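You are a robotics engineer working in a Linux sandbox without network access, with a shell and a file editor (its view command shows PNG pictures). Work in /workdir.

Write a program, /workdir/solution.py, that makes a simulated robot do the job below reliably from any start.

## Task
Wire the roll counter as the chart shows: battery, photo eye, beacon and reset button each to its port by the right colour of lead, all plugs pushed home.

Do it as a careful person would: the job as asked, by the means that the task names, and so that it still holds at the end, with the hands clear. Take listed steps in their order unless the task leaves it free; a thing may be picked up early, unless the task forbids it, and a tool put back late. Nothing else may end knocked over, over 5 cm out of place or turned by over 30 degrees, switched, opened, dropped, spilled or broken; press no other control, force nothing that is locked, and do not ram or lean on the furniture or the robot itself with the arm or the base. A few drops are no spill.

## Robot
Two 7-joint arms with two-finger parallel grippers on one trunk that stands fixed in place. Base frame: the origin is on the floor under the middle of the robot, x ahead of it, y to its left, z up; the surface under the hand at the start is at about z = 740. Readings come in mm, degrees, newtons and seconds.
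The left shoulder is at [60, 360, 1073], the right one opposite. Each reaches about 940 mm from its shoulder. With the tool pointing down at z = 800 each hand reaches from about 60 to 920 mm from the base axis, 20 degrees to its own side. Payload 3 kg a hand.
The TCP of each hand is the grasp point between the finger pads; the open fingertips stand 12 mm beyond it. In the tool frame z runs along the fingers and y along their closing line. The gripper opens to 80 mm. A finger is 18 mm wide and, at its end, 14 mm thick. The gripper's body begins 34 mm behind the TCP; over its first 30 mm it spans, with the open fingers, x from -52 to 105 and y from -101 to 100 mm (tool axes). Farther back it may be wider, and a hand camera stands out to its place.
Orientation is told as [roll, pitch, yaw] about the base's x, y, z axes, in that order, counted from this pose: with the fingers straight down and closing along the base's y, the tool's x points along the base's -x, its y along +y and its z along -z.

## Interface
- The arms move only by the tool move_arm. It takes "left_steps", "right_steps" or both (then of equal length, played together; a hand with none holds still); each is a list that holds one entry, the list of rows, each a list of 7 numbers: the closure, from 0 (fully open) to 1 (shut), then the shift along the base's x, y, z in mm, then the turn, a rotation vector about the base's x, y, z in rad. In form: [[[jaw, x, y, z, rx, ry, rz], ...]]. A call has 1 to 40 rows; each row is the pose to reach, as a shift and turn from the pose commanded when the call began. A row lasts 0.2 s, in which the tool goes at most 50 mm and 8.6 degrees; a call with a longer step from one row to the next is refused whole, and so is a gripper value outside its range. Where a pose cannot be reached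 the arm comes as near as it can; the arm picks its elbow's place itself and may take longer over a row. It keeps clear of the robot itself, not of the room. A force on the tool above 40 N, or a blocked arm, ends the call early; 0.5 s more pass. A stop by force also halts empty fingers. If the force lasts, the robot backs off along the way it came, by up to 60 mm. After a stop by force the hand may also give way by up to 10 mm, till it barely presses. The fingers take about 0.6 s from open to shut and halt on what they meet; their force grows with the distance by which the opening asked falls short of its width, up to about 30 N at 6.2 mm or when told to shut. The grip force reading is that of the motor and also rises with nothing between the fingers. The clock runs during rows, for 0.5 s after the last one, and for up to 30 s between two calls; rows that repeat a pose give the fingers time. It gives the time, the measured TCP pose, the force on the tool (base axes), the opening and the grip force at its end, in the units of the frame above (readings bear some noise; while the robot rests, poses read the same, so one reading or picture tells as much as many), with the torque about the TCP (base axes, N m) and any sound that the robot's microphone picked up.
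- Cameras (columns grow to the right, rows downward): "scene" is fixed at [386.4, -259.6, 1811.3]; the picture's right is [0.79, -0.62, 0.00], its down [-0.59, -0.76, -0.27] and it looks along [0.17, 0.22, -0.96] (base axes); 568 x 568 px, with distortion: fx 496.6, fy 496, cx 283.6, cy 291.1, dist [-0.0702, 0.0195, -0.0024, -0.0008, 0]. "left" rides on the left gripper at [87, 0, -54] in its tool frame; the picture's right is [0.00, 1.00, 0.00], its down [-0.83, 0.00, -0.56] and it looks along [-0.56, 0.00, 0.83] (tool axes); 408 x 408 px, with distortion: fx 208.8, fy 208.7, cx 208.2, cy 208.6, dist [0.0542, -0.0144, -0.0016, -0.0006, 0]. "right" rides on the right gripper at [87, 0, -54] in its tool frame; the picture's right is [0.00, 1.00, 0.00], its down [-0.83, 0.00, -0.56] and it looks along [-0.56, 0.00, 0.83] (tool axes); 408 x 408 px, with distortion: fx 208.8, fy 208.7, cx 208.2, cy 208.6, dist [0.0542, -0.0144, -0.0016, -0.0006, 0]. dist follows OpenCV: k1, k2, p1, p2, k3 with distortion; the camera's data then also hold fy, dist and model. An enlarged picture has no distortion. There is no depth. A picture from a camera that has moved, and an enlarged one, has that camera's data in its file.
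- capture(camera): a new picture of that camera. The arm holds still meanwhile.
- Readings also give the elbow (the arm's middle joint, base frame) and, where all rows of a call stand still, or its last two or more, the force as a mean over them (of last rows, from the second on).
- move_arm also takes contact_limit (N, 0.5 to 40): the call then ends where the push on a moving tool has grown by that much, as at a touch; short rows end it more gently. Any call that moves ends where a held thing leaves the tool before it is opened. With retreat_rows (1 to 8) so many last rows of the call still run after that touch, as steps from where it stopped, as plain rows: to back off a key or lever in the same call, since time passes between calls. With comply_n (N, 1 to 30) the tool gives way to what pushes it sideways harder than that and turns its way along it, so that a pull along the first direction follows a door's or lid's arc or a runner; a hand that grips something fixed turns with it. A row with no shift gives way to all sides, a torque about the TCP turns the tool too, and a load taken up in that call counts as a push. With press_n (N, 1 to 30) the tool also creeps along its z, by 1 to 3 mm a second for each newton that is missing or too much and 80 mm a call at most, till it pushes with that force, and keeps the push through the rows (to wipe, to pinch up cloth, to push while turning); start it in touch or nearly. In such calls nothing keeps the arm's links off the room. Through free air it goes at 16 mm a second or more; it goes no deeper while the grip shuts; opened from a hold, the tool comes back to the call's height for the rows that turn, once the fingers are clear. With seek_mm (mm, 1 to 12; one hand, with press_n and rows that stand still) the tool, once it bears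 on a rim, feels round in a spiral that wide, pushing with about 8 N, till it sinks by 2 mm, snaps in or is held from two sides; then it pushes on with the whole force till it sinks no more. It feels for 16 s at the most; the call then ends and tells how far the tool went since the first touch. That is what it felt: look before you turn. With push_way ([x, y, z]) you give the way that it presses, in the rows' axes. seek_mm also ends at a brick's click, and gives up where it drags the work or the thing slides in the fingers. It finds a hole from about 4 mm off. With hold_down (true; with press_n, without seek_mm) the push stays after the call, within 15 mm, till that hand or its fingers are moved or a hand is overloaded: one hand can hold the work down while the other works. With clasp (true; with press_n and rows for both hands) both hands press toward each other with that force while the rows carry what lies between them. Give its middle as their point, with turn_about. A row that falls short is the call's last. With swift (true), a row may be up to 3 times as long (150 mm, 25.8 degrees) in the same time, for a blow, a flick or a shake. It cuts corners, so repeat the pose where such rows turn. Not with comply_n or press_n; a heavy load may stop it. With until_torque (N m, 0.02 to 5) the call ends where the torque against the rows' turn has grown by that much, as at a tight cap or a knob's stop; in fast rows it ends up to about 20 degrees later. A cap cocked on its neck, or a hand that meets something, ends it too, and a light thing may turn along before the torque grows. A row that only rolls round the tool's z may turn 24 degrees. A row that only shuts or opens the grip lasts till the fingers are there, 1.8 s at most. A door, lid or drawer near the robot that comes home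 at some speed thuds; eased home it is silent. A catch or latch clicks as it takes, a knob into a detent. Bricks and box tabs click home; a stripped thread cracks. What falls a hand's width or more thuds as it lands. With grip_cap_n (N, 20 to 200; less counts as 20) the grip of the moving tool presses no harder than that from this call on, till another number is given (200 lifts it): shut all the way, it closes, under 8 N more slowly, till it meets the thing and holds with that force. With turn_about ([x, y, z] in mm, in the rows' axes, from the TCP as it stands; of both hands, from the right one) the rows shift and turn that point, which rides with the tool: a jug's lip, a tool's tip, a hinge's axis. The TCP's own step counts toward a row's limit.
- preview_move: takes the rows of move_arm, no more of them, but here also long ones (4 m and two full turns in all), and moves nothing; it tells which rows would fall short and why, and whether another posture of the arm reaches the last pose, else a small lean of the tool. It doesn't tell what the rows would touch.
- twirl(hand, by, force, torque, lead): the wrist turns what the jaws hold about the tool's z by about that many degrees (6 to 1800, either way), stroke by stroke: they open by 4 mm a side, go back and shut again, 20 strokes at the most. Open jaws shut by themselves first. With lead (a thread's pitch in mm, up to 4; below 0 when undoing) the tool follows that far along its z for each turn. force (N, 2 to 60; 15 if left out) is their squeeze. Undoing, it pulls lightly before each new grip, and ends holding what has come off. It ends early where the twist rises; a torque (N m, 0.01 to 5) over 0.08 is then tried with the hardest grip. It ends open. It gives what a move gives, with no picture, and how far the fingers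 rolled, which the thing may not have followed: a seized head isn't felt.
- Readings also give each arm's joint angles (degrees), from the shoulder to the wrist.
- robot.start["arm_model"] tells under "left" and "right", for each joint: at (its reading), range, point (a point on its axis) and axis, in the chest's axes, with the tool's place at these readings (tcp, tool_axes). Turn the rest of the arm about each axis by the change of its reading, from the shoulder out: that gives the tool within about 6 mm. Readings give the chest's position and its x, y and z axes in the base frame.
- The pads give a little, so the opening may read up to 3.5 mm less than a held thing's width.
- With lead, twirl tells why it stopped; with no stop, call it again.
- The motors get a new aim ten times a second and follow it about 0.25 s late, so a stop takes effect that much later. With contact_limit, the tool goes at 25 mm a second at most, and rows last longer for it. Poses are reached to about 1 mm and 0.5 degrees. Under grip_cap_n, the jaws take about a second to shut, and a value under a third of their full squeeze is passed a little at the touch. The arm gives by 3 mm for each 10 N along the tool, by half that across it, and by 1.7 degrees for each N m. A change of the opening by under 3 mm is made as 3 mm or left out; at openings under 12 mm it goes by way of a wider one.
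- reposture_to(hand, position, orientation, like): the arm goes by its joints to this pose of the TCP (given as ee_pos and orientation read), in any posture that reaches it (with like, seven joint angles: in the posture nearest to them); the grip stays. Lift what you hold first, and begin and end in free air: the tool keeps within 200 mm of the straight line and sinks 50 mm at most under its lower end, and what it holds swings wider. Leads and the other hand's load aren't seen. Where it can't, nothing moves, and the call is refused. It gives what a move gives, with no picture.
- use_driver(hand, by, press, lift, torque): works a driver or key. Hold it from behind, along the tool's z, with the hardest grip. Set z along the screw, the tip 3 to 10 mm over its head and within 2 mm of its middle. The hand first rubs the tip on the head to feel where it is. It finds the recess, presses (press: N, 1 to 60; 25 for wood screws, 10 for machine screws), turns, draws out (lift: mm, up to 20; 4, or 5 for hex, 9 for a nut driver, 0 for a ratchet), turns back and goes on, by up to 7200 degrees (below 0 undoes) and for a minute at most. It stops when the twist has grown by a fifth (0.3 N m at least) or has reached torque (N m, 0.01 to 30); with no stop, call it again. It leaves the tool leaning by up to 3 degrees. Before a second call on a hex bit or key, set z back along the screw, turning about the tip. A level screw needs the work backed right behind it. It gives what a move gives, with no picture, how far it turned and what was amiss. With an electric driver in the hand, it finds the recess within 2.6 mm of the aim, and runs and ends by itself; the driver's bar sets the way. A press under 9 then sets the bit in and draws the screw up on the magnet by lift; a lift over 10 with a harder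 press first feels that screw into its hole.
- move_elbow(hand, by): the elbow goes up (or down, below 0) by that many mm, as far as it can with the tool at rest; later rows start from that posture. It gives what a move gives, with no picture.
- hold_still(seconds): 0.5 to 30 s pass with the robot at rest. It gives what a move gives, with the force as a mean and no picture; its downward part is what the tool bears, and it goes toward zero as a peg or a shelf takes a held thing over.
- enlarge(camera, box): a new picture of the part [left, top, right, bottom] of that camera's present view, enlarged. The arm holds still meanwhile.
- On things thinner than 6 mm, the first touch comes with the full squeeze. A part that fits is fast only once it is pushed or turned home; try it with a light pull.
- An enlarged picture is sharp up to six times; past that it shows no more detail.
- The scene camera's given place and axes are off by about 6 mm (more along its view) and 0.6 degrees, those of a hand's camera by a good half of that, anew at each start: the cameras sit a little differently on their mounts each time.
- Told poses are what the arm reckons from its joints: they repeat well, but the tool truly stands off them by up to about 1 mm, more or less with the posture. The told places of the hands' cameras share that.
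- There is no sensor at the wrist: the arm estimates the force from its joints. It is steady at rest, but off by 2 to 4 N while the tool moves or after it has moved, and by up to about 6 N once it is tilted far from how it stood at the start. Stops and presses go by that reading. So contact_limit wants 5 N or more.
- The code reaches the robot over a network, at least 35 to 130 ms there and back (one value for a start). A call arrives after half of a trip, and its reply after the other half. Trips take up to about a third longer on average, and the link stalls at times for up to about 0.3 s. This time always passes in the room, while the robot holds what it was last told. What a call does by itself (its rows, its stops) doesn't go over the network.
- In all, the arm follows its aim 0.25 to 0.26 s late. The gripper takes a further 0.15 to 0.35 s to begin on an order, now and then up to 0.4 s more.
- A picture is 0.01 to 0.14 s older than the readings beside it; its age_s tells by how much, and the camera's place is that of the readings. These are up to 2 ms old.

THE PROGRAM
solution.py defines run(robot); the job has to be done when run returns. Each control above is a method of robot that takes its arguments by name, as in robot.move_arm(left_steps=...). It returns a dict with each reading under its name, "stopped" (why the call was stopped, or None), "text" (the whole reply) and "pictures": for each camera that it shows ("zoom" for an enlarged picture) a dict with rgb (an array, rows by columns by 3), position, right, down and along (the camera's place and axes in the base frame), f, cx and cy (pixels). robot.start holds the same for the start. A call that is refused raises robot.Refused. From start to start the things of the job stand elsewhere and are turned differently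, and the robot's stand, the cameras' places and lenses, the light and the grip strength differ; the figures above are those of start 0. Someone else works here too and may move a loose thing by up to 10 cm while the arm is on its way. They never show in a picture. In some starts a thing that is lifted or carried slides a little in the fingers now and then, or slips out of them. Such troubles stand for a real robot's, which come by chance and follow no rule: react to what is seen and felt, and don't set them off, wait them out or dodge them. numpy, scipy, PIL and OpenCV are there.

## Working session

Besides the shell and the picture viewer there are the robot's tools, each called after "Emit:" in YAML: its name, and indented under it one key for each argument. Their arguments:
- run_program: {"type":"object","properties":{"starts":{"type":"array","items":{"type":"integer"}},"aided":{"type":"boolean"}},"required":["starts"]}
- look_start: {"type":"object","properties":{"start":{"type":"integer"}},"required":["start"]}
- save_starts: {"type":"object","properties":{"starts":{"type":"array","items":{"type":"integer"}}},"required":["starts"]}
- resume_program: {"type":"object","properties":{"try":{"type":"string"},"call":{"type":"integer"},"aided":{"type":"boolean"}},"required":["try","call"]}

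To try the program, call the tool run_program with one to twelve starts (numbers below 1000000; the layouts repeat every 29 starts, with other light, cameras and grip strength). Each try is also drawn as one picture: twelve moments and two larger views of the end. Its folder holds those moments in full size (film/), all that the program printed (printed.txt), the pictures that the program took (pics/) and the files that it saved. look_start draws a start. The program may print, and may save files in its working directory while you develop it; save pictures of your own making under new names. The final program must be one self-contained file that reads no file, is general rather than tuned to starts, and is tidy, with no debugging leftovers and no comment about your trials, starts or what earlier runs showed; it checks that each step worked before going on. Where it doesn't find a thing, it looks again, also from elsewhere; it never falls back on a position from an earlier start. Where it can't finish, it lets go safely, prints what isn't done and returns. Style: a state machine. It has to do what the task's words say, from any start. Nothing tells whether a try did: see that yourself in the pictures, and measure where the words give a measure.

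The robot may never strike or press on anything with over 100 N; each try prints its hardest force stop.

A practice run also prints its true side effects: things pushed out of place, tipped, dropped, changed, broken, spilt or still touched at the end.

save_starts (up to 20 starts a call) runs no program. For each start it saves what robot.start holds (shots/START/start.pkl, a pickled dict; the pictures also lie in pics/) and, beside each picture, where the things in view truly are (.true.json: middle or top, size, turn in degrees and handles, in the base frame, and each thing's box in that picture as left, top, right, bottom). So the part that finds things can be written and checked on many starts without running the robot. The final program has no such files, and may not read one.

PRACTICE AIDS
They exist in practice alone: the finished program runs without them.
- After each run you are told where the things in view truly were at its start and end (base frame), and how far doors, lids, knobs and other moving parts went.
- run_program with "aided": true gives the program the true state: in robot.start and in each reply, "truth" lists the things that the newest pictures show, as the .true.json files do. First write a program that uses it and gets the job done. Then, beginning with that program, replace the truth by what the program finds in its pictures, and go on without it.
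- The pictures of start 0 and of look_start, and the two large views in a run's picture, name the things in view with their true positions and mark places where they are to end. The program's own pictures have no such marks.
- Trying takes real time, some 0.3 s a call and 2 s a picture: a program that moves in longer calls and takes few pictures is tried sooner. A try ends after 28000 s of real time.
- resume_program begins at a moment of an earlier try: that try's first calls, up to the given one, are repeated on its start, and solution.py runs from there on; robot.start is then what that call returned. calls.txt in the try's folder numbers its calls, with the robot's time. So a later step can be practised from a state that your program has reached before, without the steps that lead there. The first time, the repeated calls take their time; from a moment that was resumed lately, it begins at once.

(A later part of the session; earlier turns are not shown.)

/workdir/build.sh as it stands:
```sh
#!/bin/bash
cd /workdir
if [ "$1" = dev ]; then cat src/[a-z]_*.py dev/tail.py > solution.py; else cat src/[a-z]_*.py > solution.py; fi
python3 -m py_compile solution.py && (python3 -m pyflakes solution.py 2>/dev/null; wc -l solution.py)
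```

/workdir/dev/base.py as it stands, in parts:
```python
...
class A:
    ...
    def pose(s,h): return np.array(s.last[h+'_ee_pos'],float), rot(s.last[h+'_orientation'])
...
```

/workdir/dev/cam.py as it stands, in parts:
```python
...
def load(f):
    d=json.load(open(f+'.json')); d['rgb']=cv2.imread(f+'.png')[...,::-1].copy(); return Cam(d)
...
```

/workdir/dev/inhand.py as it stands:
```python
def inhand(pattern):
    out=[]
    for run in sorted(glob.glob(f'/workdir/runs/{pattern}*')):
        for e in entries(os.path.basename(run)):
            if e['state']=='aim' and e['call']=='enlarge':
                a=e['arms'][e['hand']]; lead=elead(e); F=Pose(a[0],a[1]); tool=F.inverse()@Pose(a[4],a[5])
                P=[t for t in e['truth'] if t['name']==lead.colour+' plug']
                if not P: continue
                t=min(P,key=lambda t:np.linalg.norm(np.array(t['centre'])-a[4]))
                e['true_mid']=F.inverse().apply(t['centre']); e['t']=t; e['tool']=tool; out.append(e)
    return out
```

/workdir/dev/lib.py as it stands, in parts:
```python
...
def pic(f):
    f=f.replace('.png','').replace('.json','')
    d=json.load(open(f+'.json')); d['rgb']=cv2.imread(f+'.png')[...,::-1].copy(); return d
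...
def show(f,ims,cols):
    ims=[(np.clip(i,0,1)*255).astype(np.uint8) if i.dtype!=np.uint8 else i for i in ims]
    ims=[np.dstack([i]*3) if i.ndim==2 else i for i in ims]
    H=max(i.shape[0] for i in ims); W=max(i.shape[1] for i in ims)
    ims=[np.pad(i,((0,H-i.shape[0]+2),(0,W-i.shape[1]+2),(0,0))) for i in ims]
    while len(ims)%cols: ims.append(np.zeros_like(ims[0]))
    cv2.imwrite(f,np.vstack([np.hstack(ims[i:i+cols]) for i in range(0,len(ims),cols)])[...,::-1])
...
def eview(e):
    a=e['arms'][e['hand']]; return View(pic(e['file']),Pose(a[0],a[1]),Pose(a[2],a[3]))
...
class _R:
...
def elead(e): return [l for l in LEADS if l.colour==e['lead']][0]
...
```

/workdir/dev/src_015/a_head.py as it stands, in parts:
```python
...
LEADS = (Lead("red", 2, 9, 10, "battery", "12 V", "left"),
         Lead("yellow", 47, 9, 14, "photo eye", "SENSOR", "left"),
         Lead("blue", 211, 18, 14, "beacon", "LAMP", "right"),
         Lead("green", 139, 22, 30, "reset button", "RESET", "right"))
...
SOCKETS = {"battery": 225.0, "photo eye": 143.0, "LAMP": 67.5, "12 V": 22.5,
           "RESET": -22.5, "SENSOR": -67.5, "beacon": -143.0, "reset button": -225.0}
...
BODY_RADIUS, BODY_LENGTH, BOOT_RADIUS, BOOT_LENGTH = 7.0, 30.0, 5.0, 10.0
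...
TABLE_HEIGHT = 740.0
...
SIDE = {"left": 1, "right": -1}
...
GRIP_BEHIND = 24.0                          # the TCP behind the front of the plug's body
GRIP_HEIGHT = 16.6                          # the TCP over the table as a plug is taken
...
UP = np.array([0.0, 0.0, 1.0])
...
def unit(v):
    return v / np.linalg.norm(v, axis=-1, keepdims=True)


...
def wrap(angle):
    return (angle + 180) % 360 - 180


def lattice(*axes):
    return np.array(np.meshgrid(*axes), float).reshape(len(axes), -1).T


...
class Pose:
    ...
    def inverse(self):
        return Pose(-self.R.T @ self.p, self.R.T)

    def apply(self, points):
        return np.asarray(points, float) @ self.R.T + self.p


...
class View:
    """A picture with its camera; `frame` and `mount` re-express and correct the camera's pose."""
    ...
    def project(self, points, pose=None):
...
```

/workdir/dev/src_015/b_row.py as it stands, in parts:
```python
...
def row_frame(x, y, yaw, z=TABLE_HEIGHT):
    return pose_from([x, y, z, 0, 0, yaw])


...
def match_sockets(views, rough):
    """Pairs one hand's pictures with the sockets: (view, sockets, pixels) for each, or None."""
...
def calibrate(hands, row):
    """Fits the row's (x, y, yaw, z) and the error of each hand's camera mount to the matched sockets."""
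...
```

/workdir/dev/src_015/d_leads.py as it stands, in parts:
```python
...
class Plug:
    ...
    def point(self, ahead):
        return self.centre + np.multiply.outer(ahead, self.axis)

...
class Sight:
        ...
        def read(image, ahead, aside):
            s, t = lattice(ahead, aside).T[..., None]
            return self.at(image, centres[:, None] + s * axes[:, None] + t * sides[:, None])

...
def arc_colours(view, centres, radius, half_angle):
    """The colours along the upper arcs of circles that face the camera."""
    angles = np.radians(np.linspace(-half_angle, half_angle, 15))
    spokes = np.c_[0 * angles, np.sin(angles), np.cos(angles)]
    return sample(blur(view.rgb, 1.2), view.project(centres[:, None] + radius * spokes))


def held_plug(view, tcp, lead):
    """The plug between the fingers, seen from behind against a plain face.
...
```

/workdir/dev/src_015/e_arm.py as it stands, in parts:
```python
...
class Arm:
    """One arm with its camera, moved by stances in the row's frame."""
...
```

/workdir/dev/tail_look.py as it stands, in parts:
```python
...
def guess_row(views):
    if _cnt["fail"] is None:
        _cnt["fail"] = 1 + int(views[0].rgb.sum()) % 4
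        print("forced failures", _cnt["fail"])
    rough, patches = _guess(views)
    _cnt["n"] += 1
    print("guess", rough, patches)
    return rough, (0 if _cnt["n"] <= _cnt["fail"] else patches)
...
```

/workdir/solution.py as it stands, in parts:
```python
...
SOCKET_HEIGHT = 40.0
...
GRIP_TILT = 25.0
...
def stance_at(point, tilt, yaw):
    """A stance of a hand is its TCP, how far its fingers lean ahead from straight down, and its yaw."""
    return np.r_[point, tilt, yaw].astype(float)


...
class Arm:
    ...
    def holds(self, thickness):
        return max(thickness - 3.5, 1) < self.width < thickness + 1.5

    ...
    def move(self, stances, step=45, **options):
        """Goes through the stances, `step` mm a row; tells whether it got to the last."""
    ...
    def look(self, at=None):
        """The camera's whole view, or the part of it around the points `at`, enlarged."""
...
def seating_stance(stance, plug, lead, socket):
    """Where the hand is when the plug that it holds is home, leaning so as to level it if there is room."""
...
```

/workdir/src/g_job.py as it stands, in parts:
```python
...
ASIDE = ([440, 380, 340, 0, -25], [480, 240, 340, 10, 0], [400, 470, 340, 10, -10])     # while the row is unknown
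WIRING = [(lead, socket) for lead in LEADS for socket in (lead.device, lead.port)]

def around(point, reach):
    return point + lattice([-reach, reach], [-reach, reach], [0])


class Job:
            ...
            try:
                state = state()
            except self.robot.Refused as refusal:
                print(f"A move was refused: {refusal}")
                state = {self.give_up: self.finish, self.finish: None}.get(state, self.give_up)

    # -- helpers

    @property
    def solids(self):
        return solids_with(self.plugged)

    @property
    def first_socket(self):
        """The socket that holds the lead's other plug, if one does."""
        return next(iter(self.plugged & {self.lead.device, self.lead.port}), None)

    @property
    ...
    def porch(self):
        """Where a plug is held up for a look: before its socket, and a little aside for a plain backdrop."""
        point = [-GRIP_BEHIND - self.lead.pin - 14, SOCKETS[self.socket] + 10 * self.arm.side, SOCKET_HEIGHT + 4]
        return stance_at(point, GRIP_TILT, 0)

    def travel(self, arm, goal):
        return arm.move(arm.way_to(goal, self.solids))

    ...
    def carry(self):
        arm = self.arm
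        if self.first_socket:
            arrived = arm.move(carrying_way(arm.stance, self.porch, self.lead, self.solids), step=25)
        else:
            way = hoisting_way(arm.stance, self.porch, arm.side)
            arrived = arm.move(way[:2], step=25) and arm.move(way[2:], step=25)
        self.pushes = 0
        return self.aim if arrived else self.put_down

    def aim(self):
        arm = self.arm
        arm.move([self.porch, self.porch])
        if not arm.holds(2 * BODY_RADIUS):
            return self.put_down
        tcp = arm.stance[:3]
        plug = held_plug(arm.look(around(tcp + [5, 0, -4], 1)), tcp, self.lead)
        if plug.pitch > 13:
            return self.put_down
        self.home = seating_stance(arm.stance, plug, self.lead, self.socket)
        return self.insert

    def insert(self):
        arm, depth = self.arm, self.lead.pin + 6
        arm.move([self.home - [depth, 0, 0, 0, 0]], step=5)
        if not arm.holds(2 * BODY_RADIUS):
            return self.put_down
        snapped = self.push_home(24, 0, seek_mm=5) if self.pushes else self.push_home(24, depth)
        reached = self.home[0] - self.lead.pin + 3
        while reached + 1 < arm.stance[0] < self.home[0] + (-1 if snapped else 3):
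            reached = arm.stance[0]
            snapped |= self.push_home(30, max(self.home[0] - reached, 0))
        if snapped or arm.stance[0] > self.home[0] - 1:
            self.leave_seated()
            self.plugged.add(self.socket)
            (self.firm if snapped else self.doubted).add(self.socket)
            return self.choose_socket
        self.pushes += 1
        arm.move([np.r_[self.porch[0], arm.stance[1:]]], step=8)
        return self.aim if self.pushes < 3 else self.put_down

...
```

View /workdir/view/a.png

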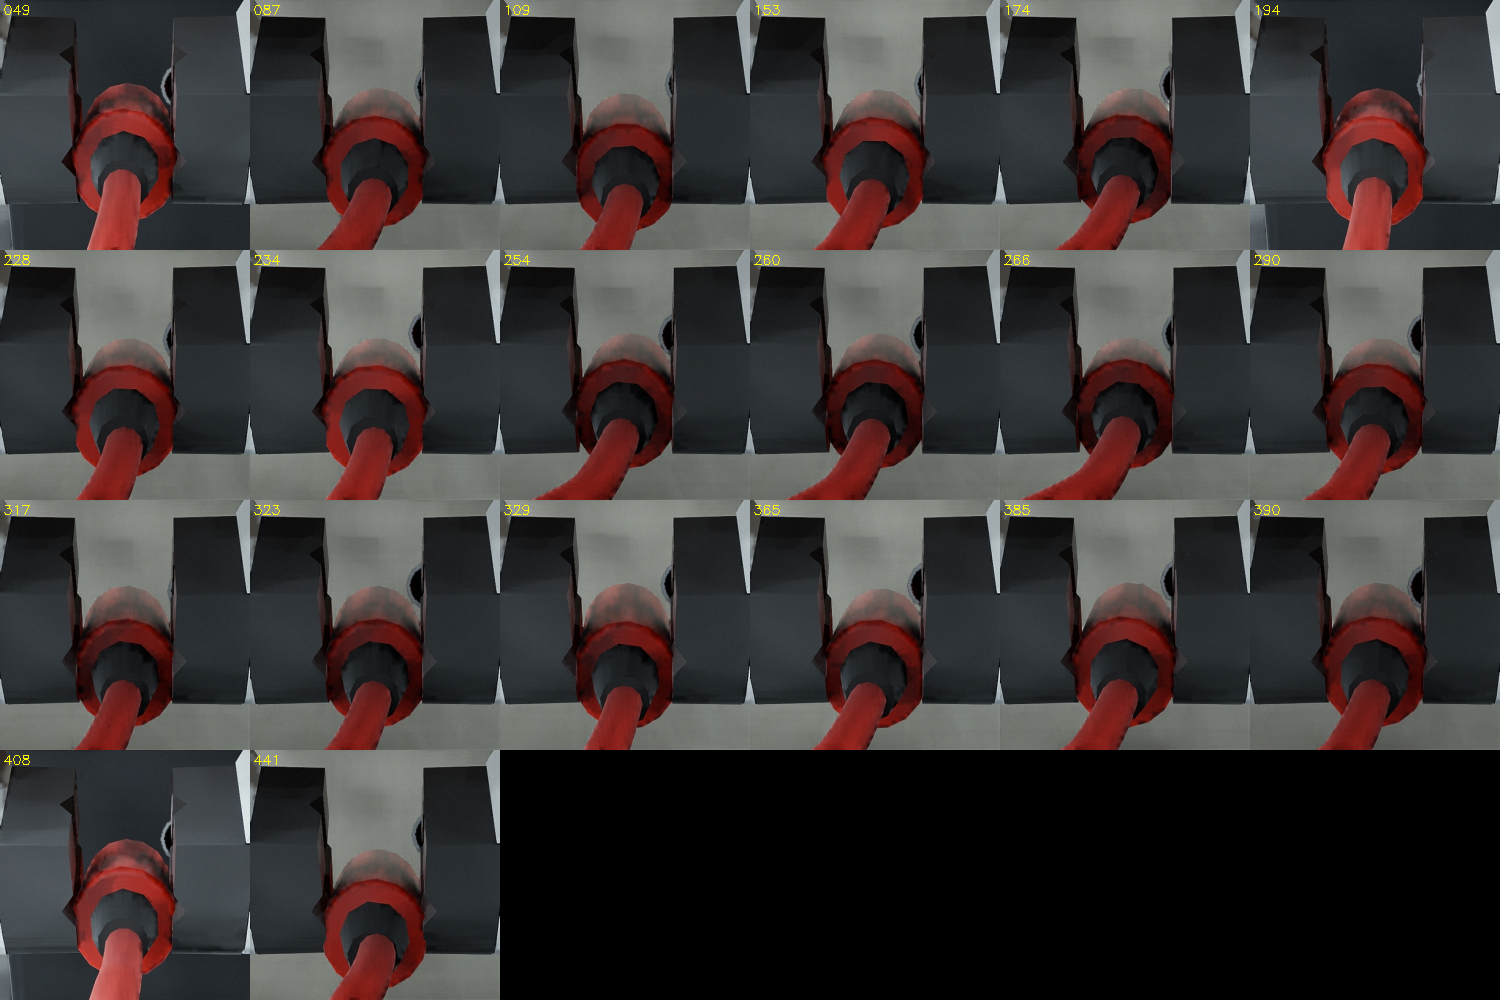

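```bash
cd /workdir && cat dev/t10.py; cat > dev/t12.py <<'EOF'
exec(open('dev/lib.py').read())
def aims(run):
    """aim pictures of a clean run: (file, view in a frame with the row's axes, tcp)"""
    out=[]
    for f in sorted(glob.glob(f'/workdir/runs/{run}/pics/*zoom*.png'),key=lambda f:int(os.path.basename(f).split('_')[0])):
        d=pic(f)
        if d['position'][2]<900 and d['f']>1000:
            v=View(d); out.append((f,v))
    return out
if __name__=='__main__':
  for f,v in aims('021_start622821')[:20]:
    arm=Arm(_R(),'left'); cam=arm.lens.pose
    tool=v.pose@cam.inverse()
    print(os.path.basename(f),{k:x for k,x in json.load(open(f[:-4]+'.json')).items()} if f.endswith('049_zoom.png') else '')
EOF
python3 dev/t12.py | head -3
```

```text
exec(open('dev/lib.py').read()); exec(open('dev/inhand.py').read())
E=inhand(sys.argv[1]); R=[]; ims=[]; bad=[]
for e in E:
    lead=elead(e); v=eview(e); p=held_plug(v,e['tool'].p,lead); t=e['t']; h=(40+lead.pin)/2
    tp=t['tilt']-90; tz=e['true_mid'][2]+h*np.radians(tp)
    if lead.colour in sys.argv[2:]: continue
    
    dp=p.pitch-tp; dz=p.point(15+lead.pin)[2]-tz
    R.append((tp,dp,dz,p.yaw-((t['yaw']+180)%180-90),p.point(15+lead.pin)[1]-e['true_mid'][1]))
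    if abs(dp)>2 or abs(dz)>2:
        bad.append(f"{lead.colour[0]}{tp}:{dp:.0f}"); im=pic(e['file'])['rgb'].copy()
        for s,r in ((15,7),(-15,4.7)):
            a=np.radians(np.linspace(-40,40,9)); cv2.polylines(im,[v.project(p.point(s)+r*np.c_[0*a,np.sin(a),np.cos(a)]).astype(np.int32)],False,(255,0,255),1)
        ims.append(cv2.resize(im[::-1,::-1].copy(),(250,250)))
R=np.array(R); print(len(R),np.median(R,0),R.std(0)); print(bad)
g=abs(R[:,1])<2; print(R[g].mean(0),R[g].std(0),np.polyfit(R[g,0],R[g,1],1))
if ims: show('view/a.png',ims[:21],7)
049_zoom.png {'position': [558.2, 333.4, 796.0], 'right': [-0.01, 1.0, -0.0004], 'down': [0.5128, 0.0055, 0.8584], 'along': [0.8584, 0.0084, -0.5128], 'f': 1257.4, 'cx': 169.0, 'cy': -317.2, 'age_s': 0.034}
087_zoom.png 
109_zoom.png 
```

```bash
cd /workdir && cat dev/inhand.py; cat > dev/t12.py <<'EOF'
exec(open('dev/lib.py').read())
def aims(run):
    """aim pictures of any run: (file, view, tcp, lead); the row's axes are taken to be the base's"""
    out=[]
    for f in sorted(glob.glob(f'/workdir/runs/{run}/pics/*zoom*.png'),key=lambda f:int(os.path.basename(f).split('_')[0])):
        d=pic(f)
        if d['position'][2]<830 and d['f']>1000 and d['along'][0]>0.7:
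            v=View(d); best=None
            rgb=v.rgb[::-1,::-1]; n=rgb.shape[0]
            hsv=cv2.cvtColor(np.ascontiguousarray(rgb[int(.5*n):,int(.33*n):int(.67*n)]),cv2.COLOR_RGB2HSV)
            lead=max(LEADS,key=lambda l:((abs(wrap(hsv[...,0]-l.hue))<l.hue_range+5)&(hsv[...,1]>.55)).sum())
            arm=Arm(_R(),lead.hand)
            out.append((f,v,(v.pose@arm.lens.pose.inverse()).p,lead))
    return out
def profile(view,tcp,lead):
    pure = cv2.cvtColor(np.float32([[[lead.hue, 1, 1]]]), cv2.COLOR_HSV2RGB).ravel()
    usual = tcp + [GRIP_BEHIND - BODY_LENGTH, 0, BODY_RADIUS - GRIP_HEIGHT]
    rears = usual + lattice([0], np.arange(-1.5, 1.6, 0.25), np.arange(-6, 8, 0.2))
    inside, outside = (arc_colours(view, rears, BOOT_RADIUS + by, 70) for by in (-0.7, 0.1))
    scores = (outside @ unit(pure - pure.mean()) - np.ptp(inside, axis=2)).mean(1)
    rear = rears[scores.argmax()] if scores.max() > 0.04 else usual
    ray = rear + BODY_RADIUS * UP - view.pose.p
    hidden = rear + BODY_LENGTH * ray / ray[0]
    noses = hidden + np.outer(np.arange(13, -1, -0.1), UP)
    noses = noses[view.inside(view.project(noses + (BODY_RADIUS + 0.8) * UP), 3)]
    inside, outside = (arc_colours(view, noses, BODY_RADIUS + by, 30) for by in (0, 0.8))
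    steps = np.median((outside - inside) / ((outside + inside).max(2, keepdims=True) + 0.1), 1)
    d=steps[10:]-steps[:-10]
    return np.degrees(np.arctan((noses[10:,2]-rear[2])/30)),d,unit(pure-pure.mean())
EOF
cat > dev/t13.py <<'EOF'
exec(open('dev/t12.py').read())
import matplotlib; matplotlib.use('Agg'); import matplotlib.pyplot as P
A=aims('021_start622821')[:20]
print([round(held_plug(v,t,l).pitch,1) for f,v,t,l in A])
fig,ax=P.subplots(3,4,figsize=(14,8))
for a,(f,v,t,l) in zip(ax.ravel(),A[1:]):
    p,d,u=profile(v,t,l); a.plot(p,d.mean(1),'k',p,d@u,'r',p,np.linalg.norm(d,axis=1),'b'); a.axhline(.035); a.set_title(f[-12:]); a.set_ylim(-.1,.15)
P.tight_layout(); P.savefig('view/a.png',dpi=90)
EOF
python3 dev/t13.py
```

```text
def inhand(pattern):
    out=[]
    for run in sorted(glob.glob(f'/workdir/runs/{pattern}*')):
        for e in entries(os.path.basename(run)):
            if e['state']=='aim' and e['call']=='enlarge':
                a=e['arms'][e['hand']]; lead=elead(e); F=Pose(a[0],a[1]); tool=F.inverse()@Pose(a[4],a[5])
                P=[t for t in e['truth'] if t['name']==lead.colour+' plug']
                if not P: continue
                t=min(P,key=lambda t:np.linalg.norm(np.array(t['centre'])-a[4]))
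                e['true_mid']=F.inverse().apply(t['centre']); e['t']=t; e['tool']=tool; out.append(e)
    return outTraceback (most recent call last):
  File "/workdir/dev/t13.py", line 2, in <module>
    import matplotlib; matplotlib.use('Agg'); import matplotlib.pyplot as P
    ^^^^^^^^^^^^^^^^^
ModuleNotFoundError: No module named 'matplotlib'
```

```bash
cd /workdir && cat >> dev/t12.py <<'EOF'
def plot(curves,title,w=300,h=220,xr=(-15,18),yr=(-.06,.14)):
    im=np.full((h,w,3),255,np.uint8)
    X=lambda x:(np.asarray(x)-xr[0])/(xr[1]-xr[0])*w; Y=lambda y:h-(np.asarray(y)-yr[0])/(yr[1]-yr[0])*h
    for y in (0,.035): cv2.line(im,(0,int(Y(y))),(w,int(Y(y))),(180,180,180))
    for x in (-10,0,10): cv2.line(im,(int(X(x)),0),(int(X(x)),h),(180,180,180))
    for x,y,c in curves: cv2.polylines(im,[np.c_[X(x),Y(y)].astype(np.int32)],False,c,1,cv2.LINE_AA)
    cv2.putText(im,title,(3,14),0,.45,(0,0,0),1); return im
EOF
cat > dev/t13.py <<'EOF'
exec(open('dev/t12.py').read())
A=aims('021_start622821')[:20]
print([round(held_plug(v,t,l).pitch,1) for f,v,t,l in A])
ims=[]
for f,v,t,l in A[1:11]:
    p,d,u=profile(v,t,l); ims.append(plot([(p,d.mean(1),(0,0,0)),(p,-d@u,(255,0,0)),(p,np.linalg.norm(d,axis=1),(0,0,255))],f[-12:]))
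show('view/a.png',ims,5)
EOF
python3 dev/t13.py
```

```text
[-1.2, -1.3, -1.0, -1.8, 3.0, -1.0, -1.6, -1.8, 8.9, 8.9, 8.5, 8.8, -0.0, -0.3, 0.7, 3.2, 0.4, 0.3, -0.9, -2.0]
```

View /workdir/view/a.png

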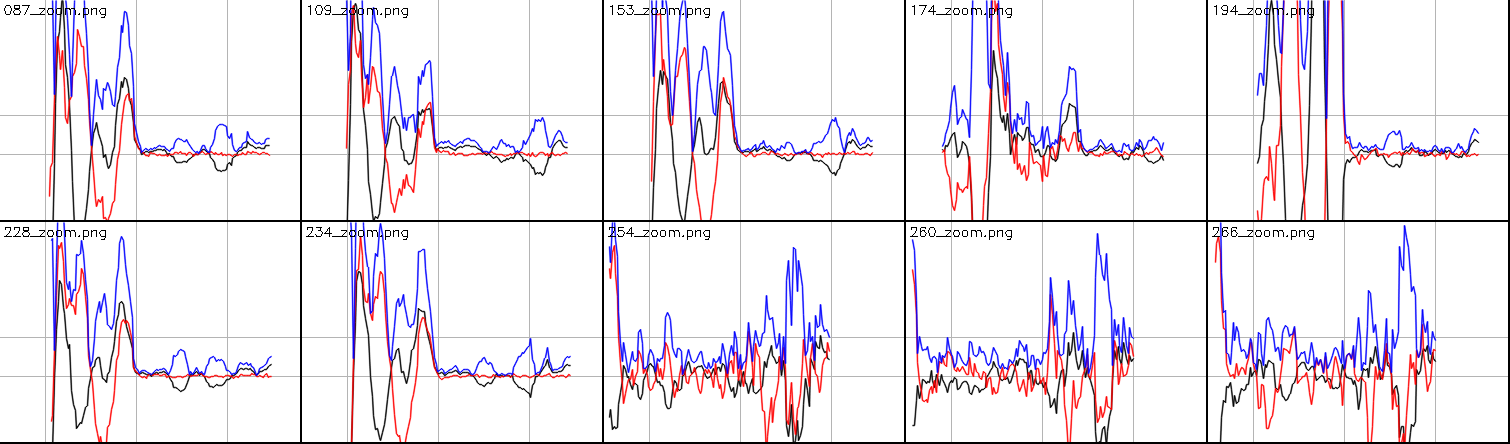

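```bash
cd /workdir && cat >> dev/t12.py <<'EOF'
def calib(run):
    d=f'/workdir/runs/{run}'; c=f'{d}/calib.pkl'
    if not os.path.exists(c):
        L,R,S=[[pic(f) for f in sorted(glob.glob(f'{d}/pics/*_{cam}.png'),key=lambda f:int(os.path.basename(f).split('_')[0]))[:4]] for cam in('left','right','scene')]
        rough,_=guess_row([View(p[0]) for p in (S,L,R)])
        row,m=calibrate([match_sockets([View(p) for p in X[1:4]],rough) for X in (L,R)],np.r_[rough,TABLE_HEIGHT])
        pickle.dump((row,[(x.p,x.R) for x in m]),open(c,'wb'))
    row,m=pickle.load(open(c,'rb'))
    return row_frame(*row),dict(left=Pose(*m[0]),right=Pose(*m[1]))
def aims2(run):
    frame,mounts=calib(run); out=[]
    for f,v,t,l in aims(run):
        out.append((f,View(pic(f),frame,mounts[l.hand]),frame.inverse().apply(t),l))
    return out
EOF
cat > dev/t13.py <<'EOF'
exec(open('dev/t12.py').read())
A=aims2('021_start622821')[:20]
fr,m=calib('021_start622821'); print(fr.p,m['left'].p,Rotation.from_matrix(m['left'].R).as_rotvec(degrees=True))
ims=[]
for f,v,t,l in A:
    p=held_plug(v,t,l); print(f[-12:-9],t,round(p.pitch,1),p.point(-15)-t)
    im=pic(f)['rgb'].copy()
    for s,r in ((15,7),(-15,4.7)):
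        a=np.radians(np.linspace(-60,60,9)); cv2.polylines(im,[v.project(p.point(s)+r*np.c_[0*a,np.sin(a),np.cos(a)]).astype(np.int32)],False,(0,255,255),1)
    ims.append(cv2.resize(im[::-1,::-1].copy(),(280,280)))
show('view/a.png',ims[:15],5)
EOF
python3 dev/t13.py
```

```text
[708.86  99.64 739.66] [-3.11 -2.56 -4.97] [ 0.04  0.02 -0.  ]
049 [-49.31 234.95  43.6 ] -0.4 [-6.   -0.01 -7.2 ]
087 [-50.11  33.25  43.89] 12.9 [-5.62  0.18 -7.91]
109 [-49.24  33.61  43.3 ] 12.3 [-5.65 -0.12 -8.72]
153 [-49.64  33.16  43.18] 13.4 [-5.59 -0.03 -8.1 ]
174 [-49.33  32.61  43.37] 12.9 [-5.62 -0.13 -7.71]
194 [-49.59 236.17  43.16] -0.1 [-6.  0. -8.]
228 [-49.59  32.99  44.01] -0.3 [-6.    0.25 -8.  ]
234 [-49.76  32.34  43.25] 13.2 [-5.6  -0.06 -7.91]
254 [-50.23  32.35  43.38] 11.8 [-5.68 -0.08 -7.13]
260 [-49.39  32.92  43.32] 10.0 [-5.77 -0.15 -7.16]
266 [-49.78  33.19  43.07] 10.2 [-5.76 -0.12 -7.16]
290 [-49.38  32.2   43.22] 11.0 [-5.72 -0.12 -7.75]
317 [-49.76  34.05  44.02] 11.3 [-5.71 -0.03 -8.34]
323 [-49.51  32.6   43.12] 12.1 [-5.66 -0.18 -8.33]
329 [-49.87  33.08  43.16] 12.3 [-5.65 -0.17 -8.52]
365 [-49.53  32.47  43.27] 14.1 [-5.55  0.15 -8.29]
385 [-49.74  32.76  42.69] 1.6 [-5.99 -0.11 -8.2 ]
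390 [-49.41  32.35  43.61] 12.1 [-5.67 -0.09 -8.13]
408 [-49.96 235.35  43.68] 0.1 [-6.    0.13 -8.2 ]
441 [-49.62  32.7   43.  ] 12.6 [-5.64  0.01 -9.52]
```

View /workdir/view/a.png

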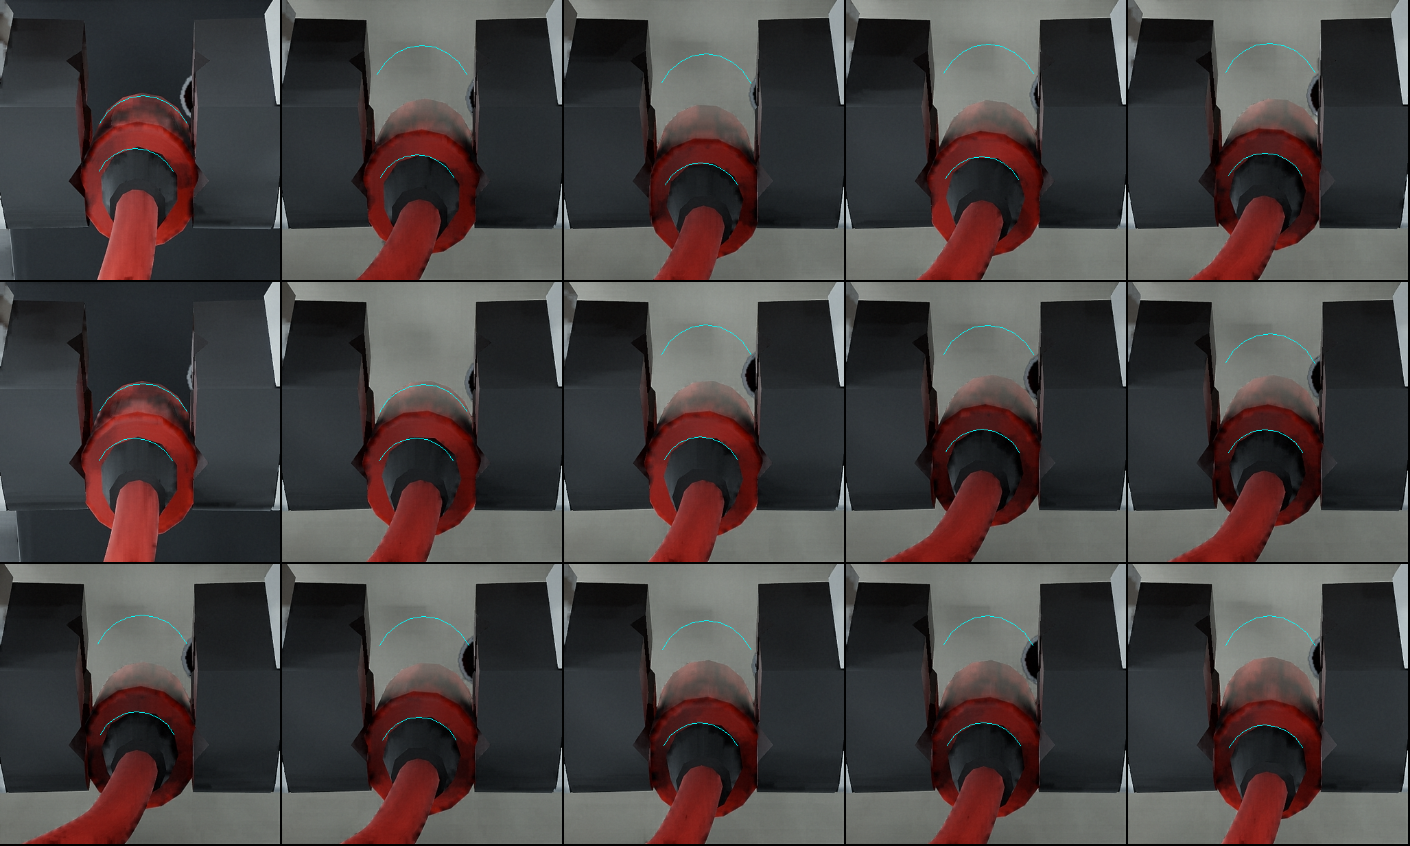

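```bash
cd /workdir; cat > dev/mkaims.py <<'EOF'
exec(open('dev/t12.py').read()); exec(open('dev/inhand.py').read())
D=[]
for pat in ('012','013','014','016','019'):
    for e in inhand(pat):
        lead=elead(e); v=eview(e); p,d,u=profile(v,e['tool'].p,lead)
        D.append(dict(f=e['file'],socket=e['socket'],colour=lead.colour,true=e['t']['tilt']-90,est=held_plug(v,e['tool'].p,lead).pitch,p=p,d=d,u=u))
for run in sorted(glob.glob('runs/015*')+glob.glob('runs/018*')+glob.glob('runs/02[01]*')):
    for f,v,t,l in aims2(os.path.basename(run)):
        p,d,u=profile(v,t,l); s=min(SOCKETS,key=lambda s:abs(SOCKETS[s]+10*SIDE[l.hand]-t[1]))
        D.append(dict(f=f,socket=s,colour=l.colour,true=None,est=held_plug(v,t,l).pitch,p=p,d=d,u=u))
pickle.dump(D,open('dev/aims.pkl','wb')); print(len(D))
EOF
timeout 560 python3 dev/mkaims.py; cat > dev/t14.py <<'EOF'
exec(open('dev/t12.py').read())
D=pickle.load(open('dev/aims.pkl','rb'))
for s in SOCKETS:
    T=[x for x in D if x['socket']==s and x['true'] is not None]
    err=np.array([x['est']-x['true'] for x in T]); L=[];C=[];N=[]
    for x in T:
        if abs(x['est']-x['true'])<2 and x['est']>-6:
            i=abs(x['p']-x['est']).argmin(); d=x['d'][i]; L.append(abs(d.mean())*3**.5); C.append(np.linalg.norm(d-d.mean()))
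            up=x['d'][x['p']>x['est']+2.5]
            if len(up): N.append((abs(up.mean(1)).max()*3**.5,np.linalg.norm(up-up.mean(1,keepdims=True),axis=1).max()))
    np.set_printoptions(precision=3)
    print(s,len(T),'bad',[(round(x['true']),round(x['est'])) for x in T if abs(x['est']-x['true'])>2.5])
    print('    lum',np.percentile(L,[0,5,50]),'chroma',np.percentile(C,[0,5,50]),'noise lum/chroma 50,100',np.percentile(N,[50,100],axis=0).T.ravel())
    print('    unaided >5:',[(x['f'].split('/')[-3][9:],round(x['est'])) for x in D if x['socket']==s and x['true'] is None and x['est']>5 and '622821' not in x['f']])
EOF
python3 dev/t14.py
```

```text
786
battery 52 bad [(-9, -6)]
    lum [0.221 0.267 0.345] chroma [0.14  0.218 0.251] noise lum/chroma 50,100 [0.016 0.027 0.005 0.013]
    unaided >5: [('341008', 6), ('790943', 6), ('81344', 9)]
photo eye 54 bad []
    lum [0.01  0.016 0.049] chroma [0.003 0.007 0.046] noise lum/chroma 50,100 [0.008 0.015 0.005 0.011]
    unaided >5: [('801099', 6)]
LAMP 50 bad [(0, -3)]
    lum [0.01  0.028 0.077] chroma [0.004 0.013 0.064] noise lum/chroma 50,100 [0.015 0.029 0.003 0.006]
    unaided >5: [('57170', 5)]
12 V 50 bad []
    lum [0.04  0.054 0.102] chroma [0.005 0.032 0.063] noise lum/chroma 50,100 [0.018 0.272 0.003 0.298]
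    unaided >5: [('503983', 5), ('798862', 9), ('34465', 12), ('222626', 12), ('222626', 13), ('419199', 14)]
RESET 57 bad [(0, 11), (1, 16), (0, 6), (0, -7)]
    lum [0.013 0.052 0.165] chroma [0.006 0.006 0.03 ] noise lum/chroma 50,100 [0.012 0.022 0.003 0.01 ]
    unaided >5: [('592224', 6), ('441439', 6)]
SENSOR 49 bad []
    lum [0.001 0.002 0.036] chroma [0.034 0.045 0.078] noise lum/chroma 50,100 [0.013 0.023 0.003 0.007]
    unaided >5: [('570392', 10)]
beacon 53 bad []
    lum [0.001 0.015 0.073] chroma [0.003 0.019 0.052] noise lum/chroma 50,100 [0.016 0.028 0.004 0.008]
    unaided >5: [('81344', 5)]
reset button 57 bad [(13, 10)]
    lum [0.001 0.022 0.065] chroma [0.014 0.039 0.064] noise lum/chroma 50,100 [0.015 0.03  0.006 0.009]
    unaided >5: [('27864', 6), ('801099', 14)]
```

```bash
cd /workdir && cat > dev/t15.py <<'EOF'
exec(open('dev/t12.py').read())
D=pickle.load(open('dev/aims.pkl','rb'))
S=[x for x in D if '622821' not in x['f'] and (x['est']>8.5 if x['true'] is None else abs(x['est']-x['true'])>3.5)]
S+=[x for x in D if '493885' in x['f'] and x['socket']=='12 V']
ims=[];pl=[]
for x in S:
    im=cv2.resize(pic(x['f'])['rgb'][::-1,::-1].copy(),(220,220),interpolation=cv2.INTER_AREA)
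    cv2.putText(im,f"{x['f'].split('/')[-3][9:]} e{x['est']:.0f} t{x['true']}",(3,14),0,.45,(255,255,0),1)
    d=x['d']; ims.append(np.vstack([im,plot([(x['p'],d.mean(1)*3**.5,(0,0,0)),(x['p'],np.linalg.norm(d-d.mean(1,keepdims=True),axis=1),(255,0,0))],'',220,150,xr=(-12,20))]))
show('view/a.png',ims,7)
EOF
python3 dev/t15.py
```

```text
(no output)
```

View /workdir/view/a.png

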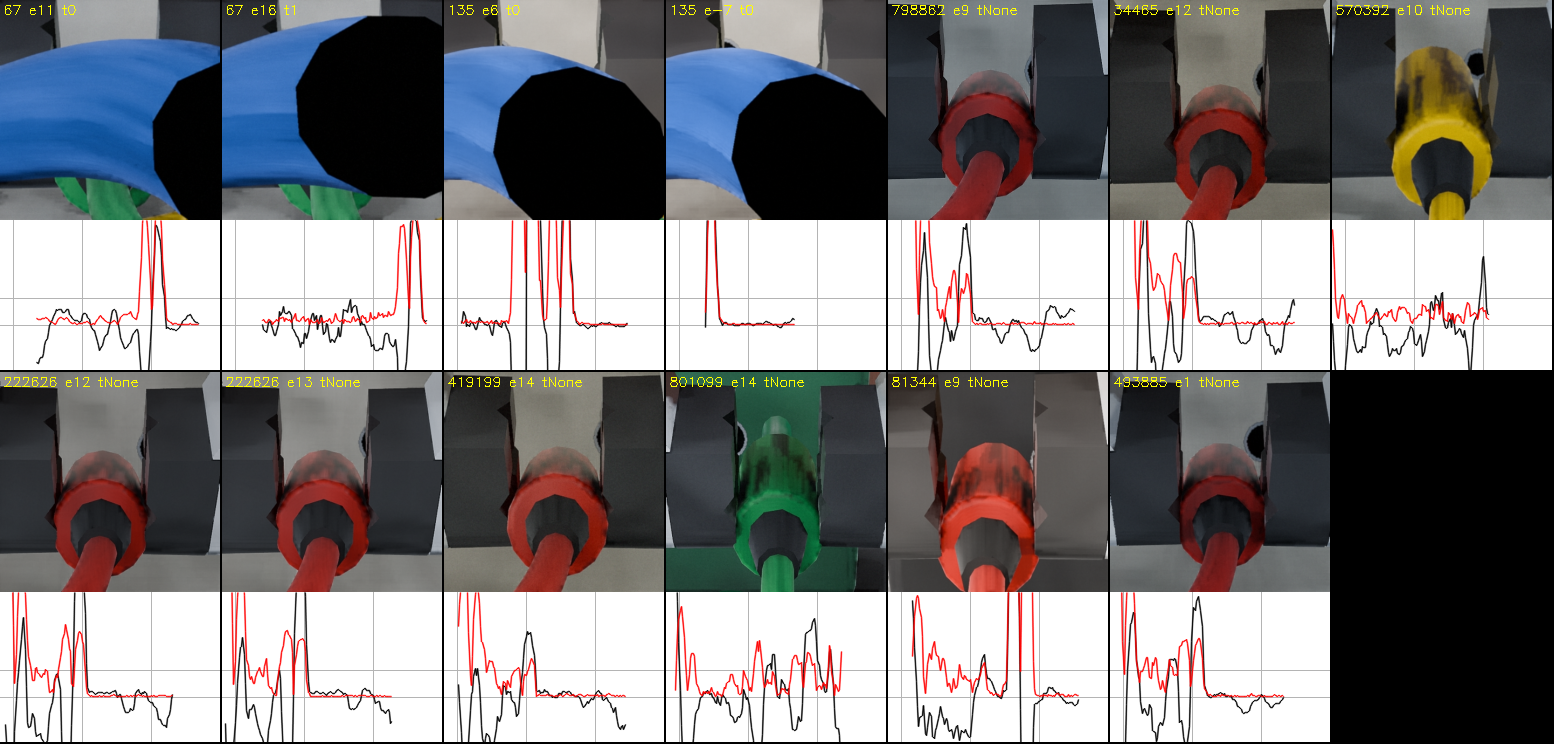

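```bash
cd /workdir && cat > dev/t16.py <<'EOF'
exec(open('dev/t12.py').read())
D=pickle.load(open('dev/aims.pkl','rb'))
def est(x,w,th):
    d=x['d']; m=d.mean(1,keepdims=True); c=np.linalg.norm(d-(1-w)*m,axis=1)
    top=np.argmax(np.r_[c[:-1]>th,True]); return x['p'][top+c[top:top+8].argmax()]
occl=lambda x:('start67/' in x['f'] or 'start135/' in x['f']) and x['socket']=='RESET'
for w,th in((1,.035),(.7,.035),(.6,.03),(.5,.03),(.5,.025),(.4,.025),(.4,.02),(.3,.02)):
    e=np.array([est(x,w,th)-x['true'] for x in D if x['true'] is not None and x['true']>-7 and not occl(x)])
    sm=[est(x,w,th) for x in D if x['socket']=='12 V' and x['true'] is None]
    ch=[round(est(x,w,th)-x['est']) for x in D if x['socket']!='12 V' and x['true'] is None and abs(est(x,w,th)-x['est'])>2 and x['est']>-7]
    print(w,th,len(e),'sd %.2f'%e.std(),'low',(e<-2.5).sum(),'%.1f'%e.min(),'high',(e>2.5).sum(),'12V>6:',sum(s>6 for s in sm),'changed',ch)
EOF
python3 dev/t16.py; cat > dev/t17.py <<'EOF'
exec(open('dev/t12.py').read()); exec(open('dev/inhand.py').read())
def rs(view,tcp,lead):
    pure = cv2.cvtColor(np.float32([[[lead.hue, 1, 1]]]), cv2.COLOR_HSV2RGB).ravel()
    usual = tcp + [GRIP_BEHIND - BODY_LENGTH, 0, BODY_RADIUS - GRIP_HEIGHT]
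    rears = usual + lattice([0], np.arange(-1.5, 1.6, 0.25), np.arange(-6, 8, 0.2))
    inside, outside = (arc_colours(view, rears, BOOT_RADIUS + by, 70) for by in (-0.7, 0.1))
    scores = (outside @ unit(pure - pure.mean()) - np.ptp(inside, axis=2)).mean(1)
    return scores.max(), rears[scores.argmax()][2]-usual[2]
R=[]
for pat in ('012','013','014','016'):
    for e in inhand(pat): R.append((*rs(eview(e),e['tool'].p,elead(e)),e['file'][14:26],e['socket'],e['t']['tilt']-90))
for run in sorted(glob.glob('runs/02[01]*')):
    for f,v,t,l in aims2(os.path.basename(run)): R.append((*rs(v,t,l),f[14:30],l.colour,None))
R.sort(key=lambda r:r[0])
for r in R[:14]: print('%.3f %.1f'%r[:2],*r[2:])
print(np.percentile([r[1] for r in R],[0,1,10,50,90,99,100]))
EOF
timeout 500 python3 dev/t17.py
```

```text
1 0.035 414 sd 0.65 low 2 -3.2 high 0 12V>6: 20 changed []
0.7 0.035 414 sd 0.86 low 8 -9.2 high 0 12V>6: 6 changed [-5, -3, -2]
0.6 0.03 414 sd 0.83 low 7 -9.2 high 0 12V>6: 6 changed [-3]
0.5 0.03 414 sd 0.89 low 9 -9.2 high 0 12V>6: 4 changed [-3, -3, -2, -2]
0.5 0.025 414 sd 0.81 low 7 -9.2 high 0 12V>6: 6 changed [-3, 3, 2]
0.4 0.025 414 sd 0.89 low 11 -9.2 high 0 12V>6: 2 changed [-3, -3, 3, 2, -2, -2]
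0.4 0.02 414 sd 0.68 low 3 -8.1 high 0 12V>6: 6 changed [3, 3, 2]
0.3 0.02 414 sd 0.80 low 7 -8.1 high 0 12V>6: 2 changed [-3, 3, -3, 3, 2, -2, -2]
-0.124 -5.6 012_start67/ RESET 0
-0.062 7.8 013_start106 RESET 0
-0.061 6.6 013_start106 RESET -1
-0.051 5.8 013_start106 RESET 5
-0.037 7.0 013_start106 RESET 14
-0.026 5.4 014_start151 LAMP 0
-0.019 7.4 014_start151 RESET 0
-0.015 6.6 016_start296 LAMP 0
0.002 4.6 020_start280088/ red None
0.024 7.4 012_start67/ RESET 1
0.037 0.2 020_start186199/ blue None
0.039 6.0 014_start135 RESET 0
0.040 -0.2 020_start280088/ blue None
0.042 5.4 014_start135 RESET 0
[-5.6  -1.85 -0.6   0.4   1.6   6.14  7.8 ]
```

```bash
cd /workdir && python3 - <<'EOF'
p='src/g_job.py'; s=open(p).read()
old=s[s.index('    @property\n    def porch(self):'):s.index('    def travel(self')]
new='''    def porch(self, aside=BACKDROPS[0]):
        """Where a plug is held up for a look: before its socket, and a little aside for a plain backdrop."""
        point = [-GRIP_BEHIND - self.lead.pin - 14, SOCKETS[self.socket] + aside * self.arm.side, SOCKET_HEIGHT + 4]
        return stance_at(point, GRIP_TILT, 0)

'''
s=s.replace(old,new)
s=s.replace('WIRING = [','BACKDROPS = (10, -10)       # how far beside its socket a plug in the hand is looked at\nWIRING = [')
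old=s[s.index('    def aim(self):'):s.index('    def insert(self):')]
new='''    def aim(self):
        """A mark on the box can pass for the plug's rim, so a plug that seems pitched gets a second look."""
        arm, sightings = self.arm, []
        for aside in BACKDROPS:
            arm.move([self.porch(aside)] * 2)
            if not arm.holds(2 * BODY_RADIUS):
                return self.put_down
            tcp = arm.stance[:3]
            plug = held_plug(arm.look(around(tcp + [5, 0, -4], 1)), tcp, self.lead)
            sightings.append((plug, arm.stance))
            if abs(plug.pitch) < LEVEL and not self.pushes:
                break
        plug, stance = min(sightings, key=lambda sighting: abs(sighting[0].pitch))
        if plug.pitch > 13:
            return self.put_down
        self.home = seating_stance(stance, plug, self.lead, self.socket)
        return self.insert

'''
s=s.replace(old,new)
s=s.replace('arm.stance, self.porch, self.lead','arm.stance, self.porch(), self.lead').replace('arm.stance, self.porch, arm.side','arm.stance, self.porch(), arm.side').replace('self.porch[0]','self.porch()[0]')
s=s.replace('BACKDROPS = (10, -10) ','LEVEL = 3.5                 # a plug in the hand that is pitched by less counts as level\nBACKDROPS = (10, -10) ')
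open(p,'w').write(s)
EOF
grep -n "porch" src/g_job.py; ./build.sh dev && echo "LEVEL = 0" >> solution.py
```

```text
67:    def porch(self, aside=BACKDROPS[0]):
276:            arrived = arm.move(carrying_way(arm.stance, self.porch(), self.lead, self.solids), step=25)
278:            way = hoisting_way(arm.stance, self.porch(), arm.side)
287:            arm.move([self.porch(aside)] * 2)
317:        arm.move([np.r_[self.porch()[0], arm.stance[1:]]], step=8)
1366 solution.py
```

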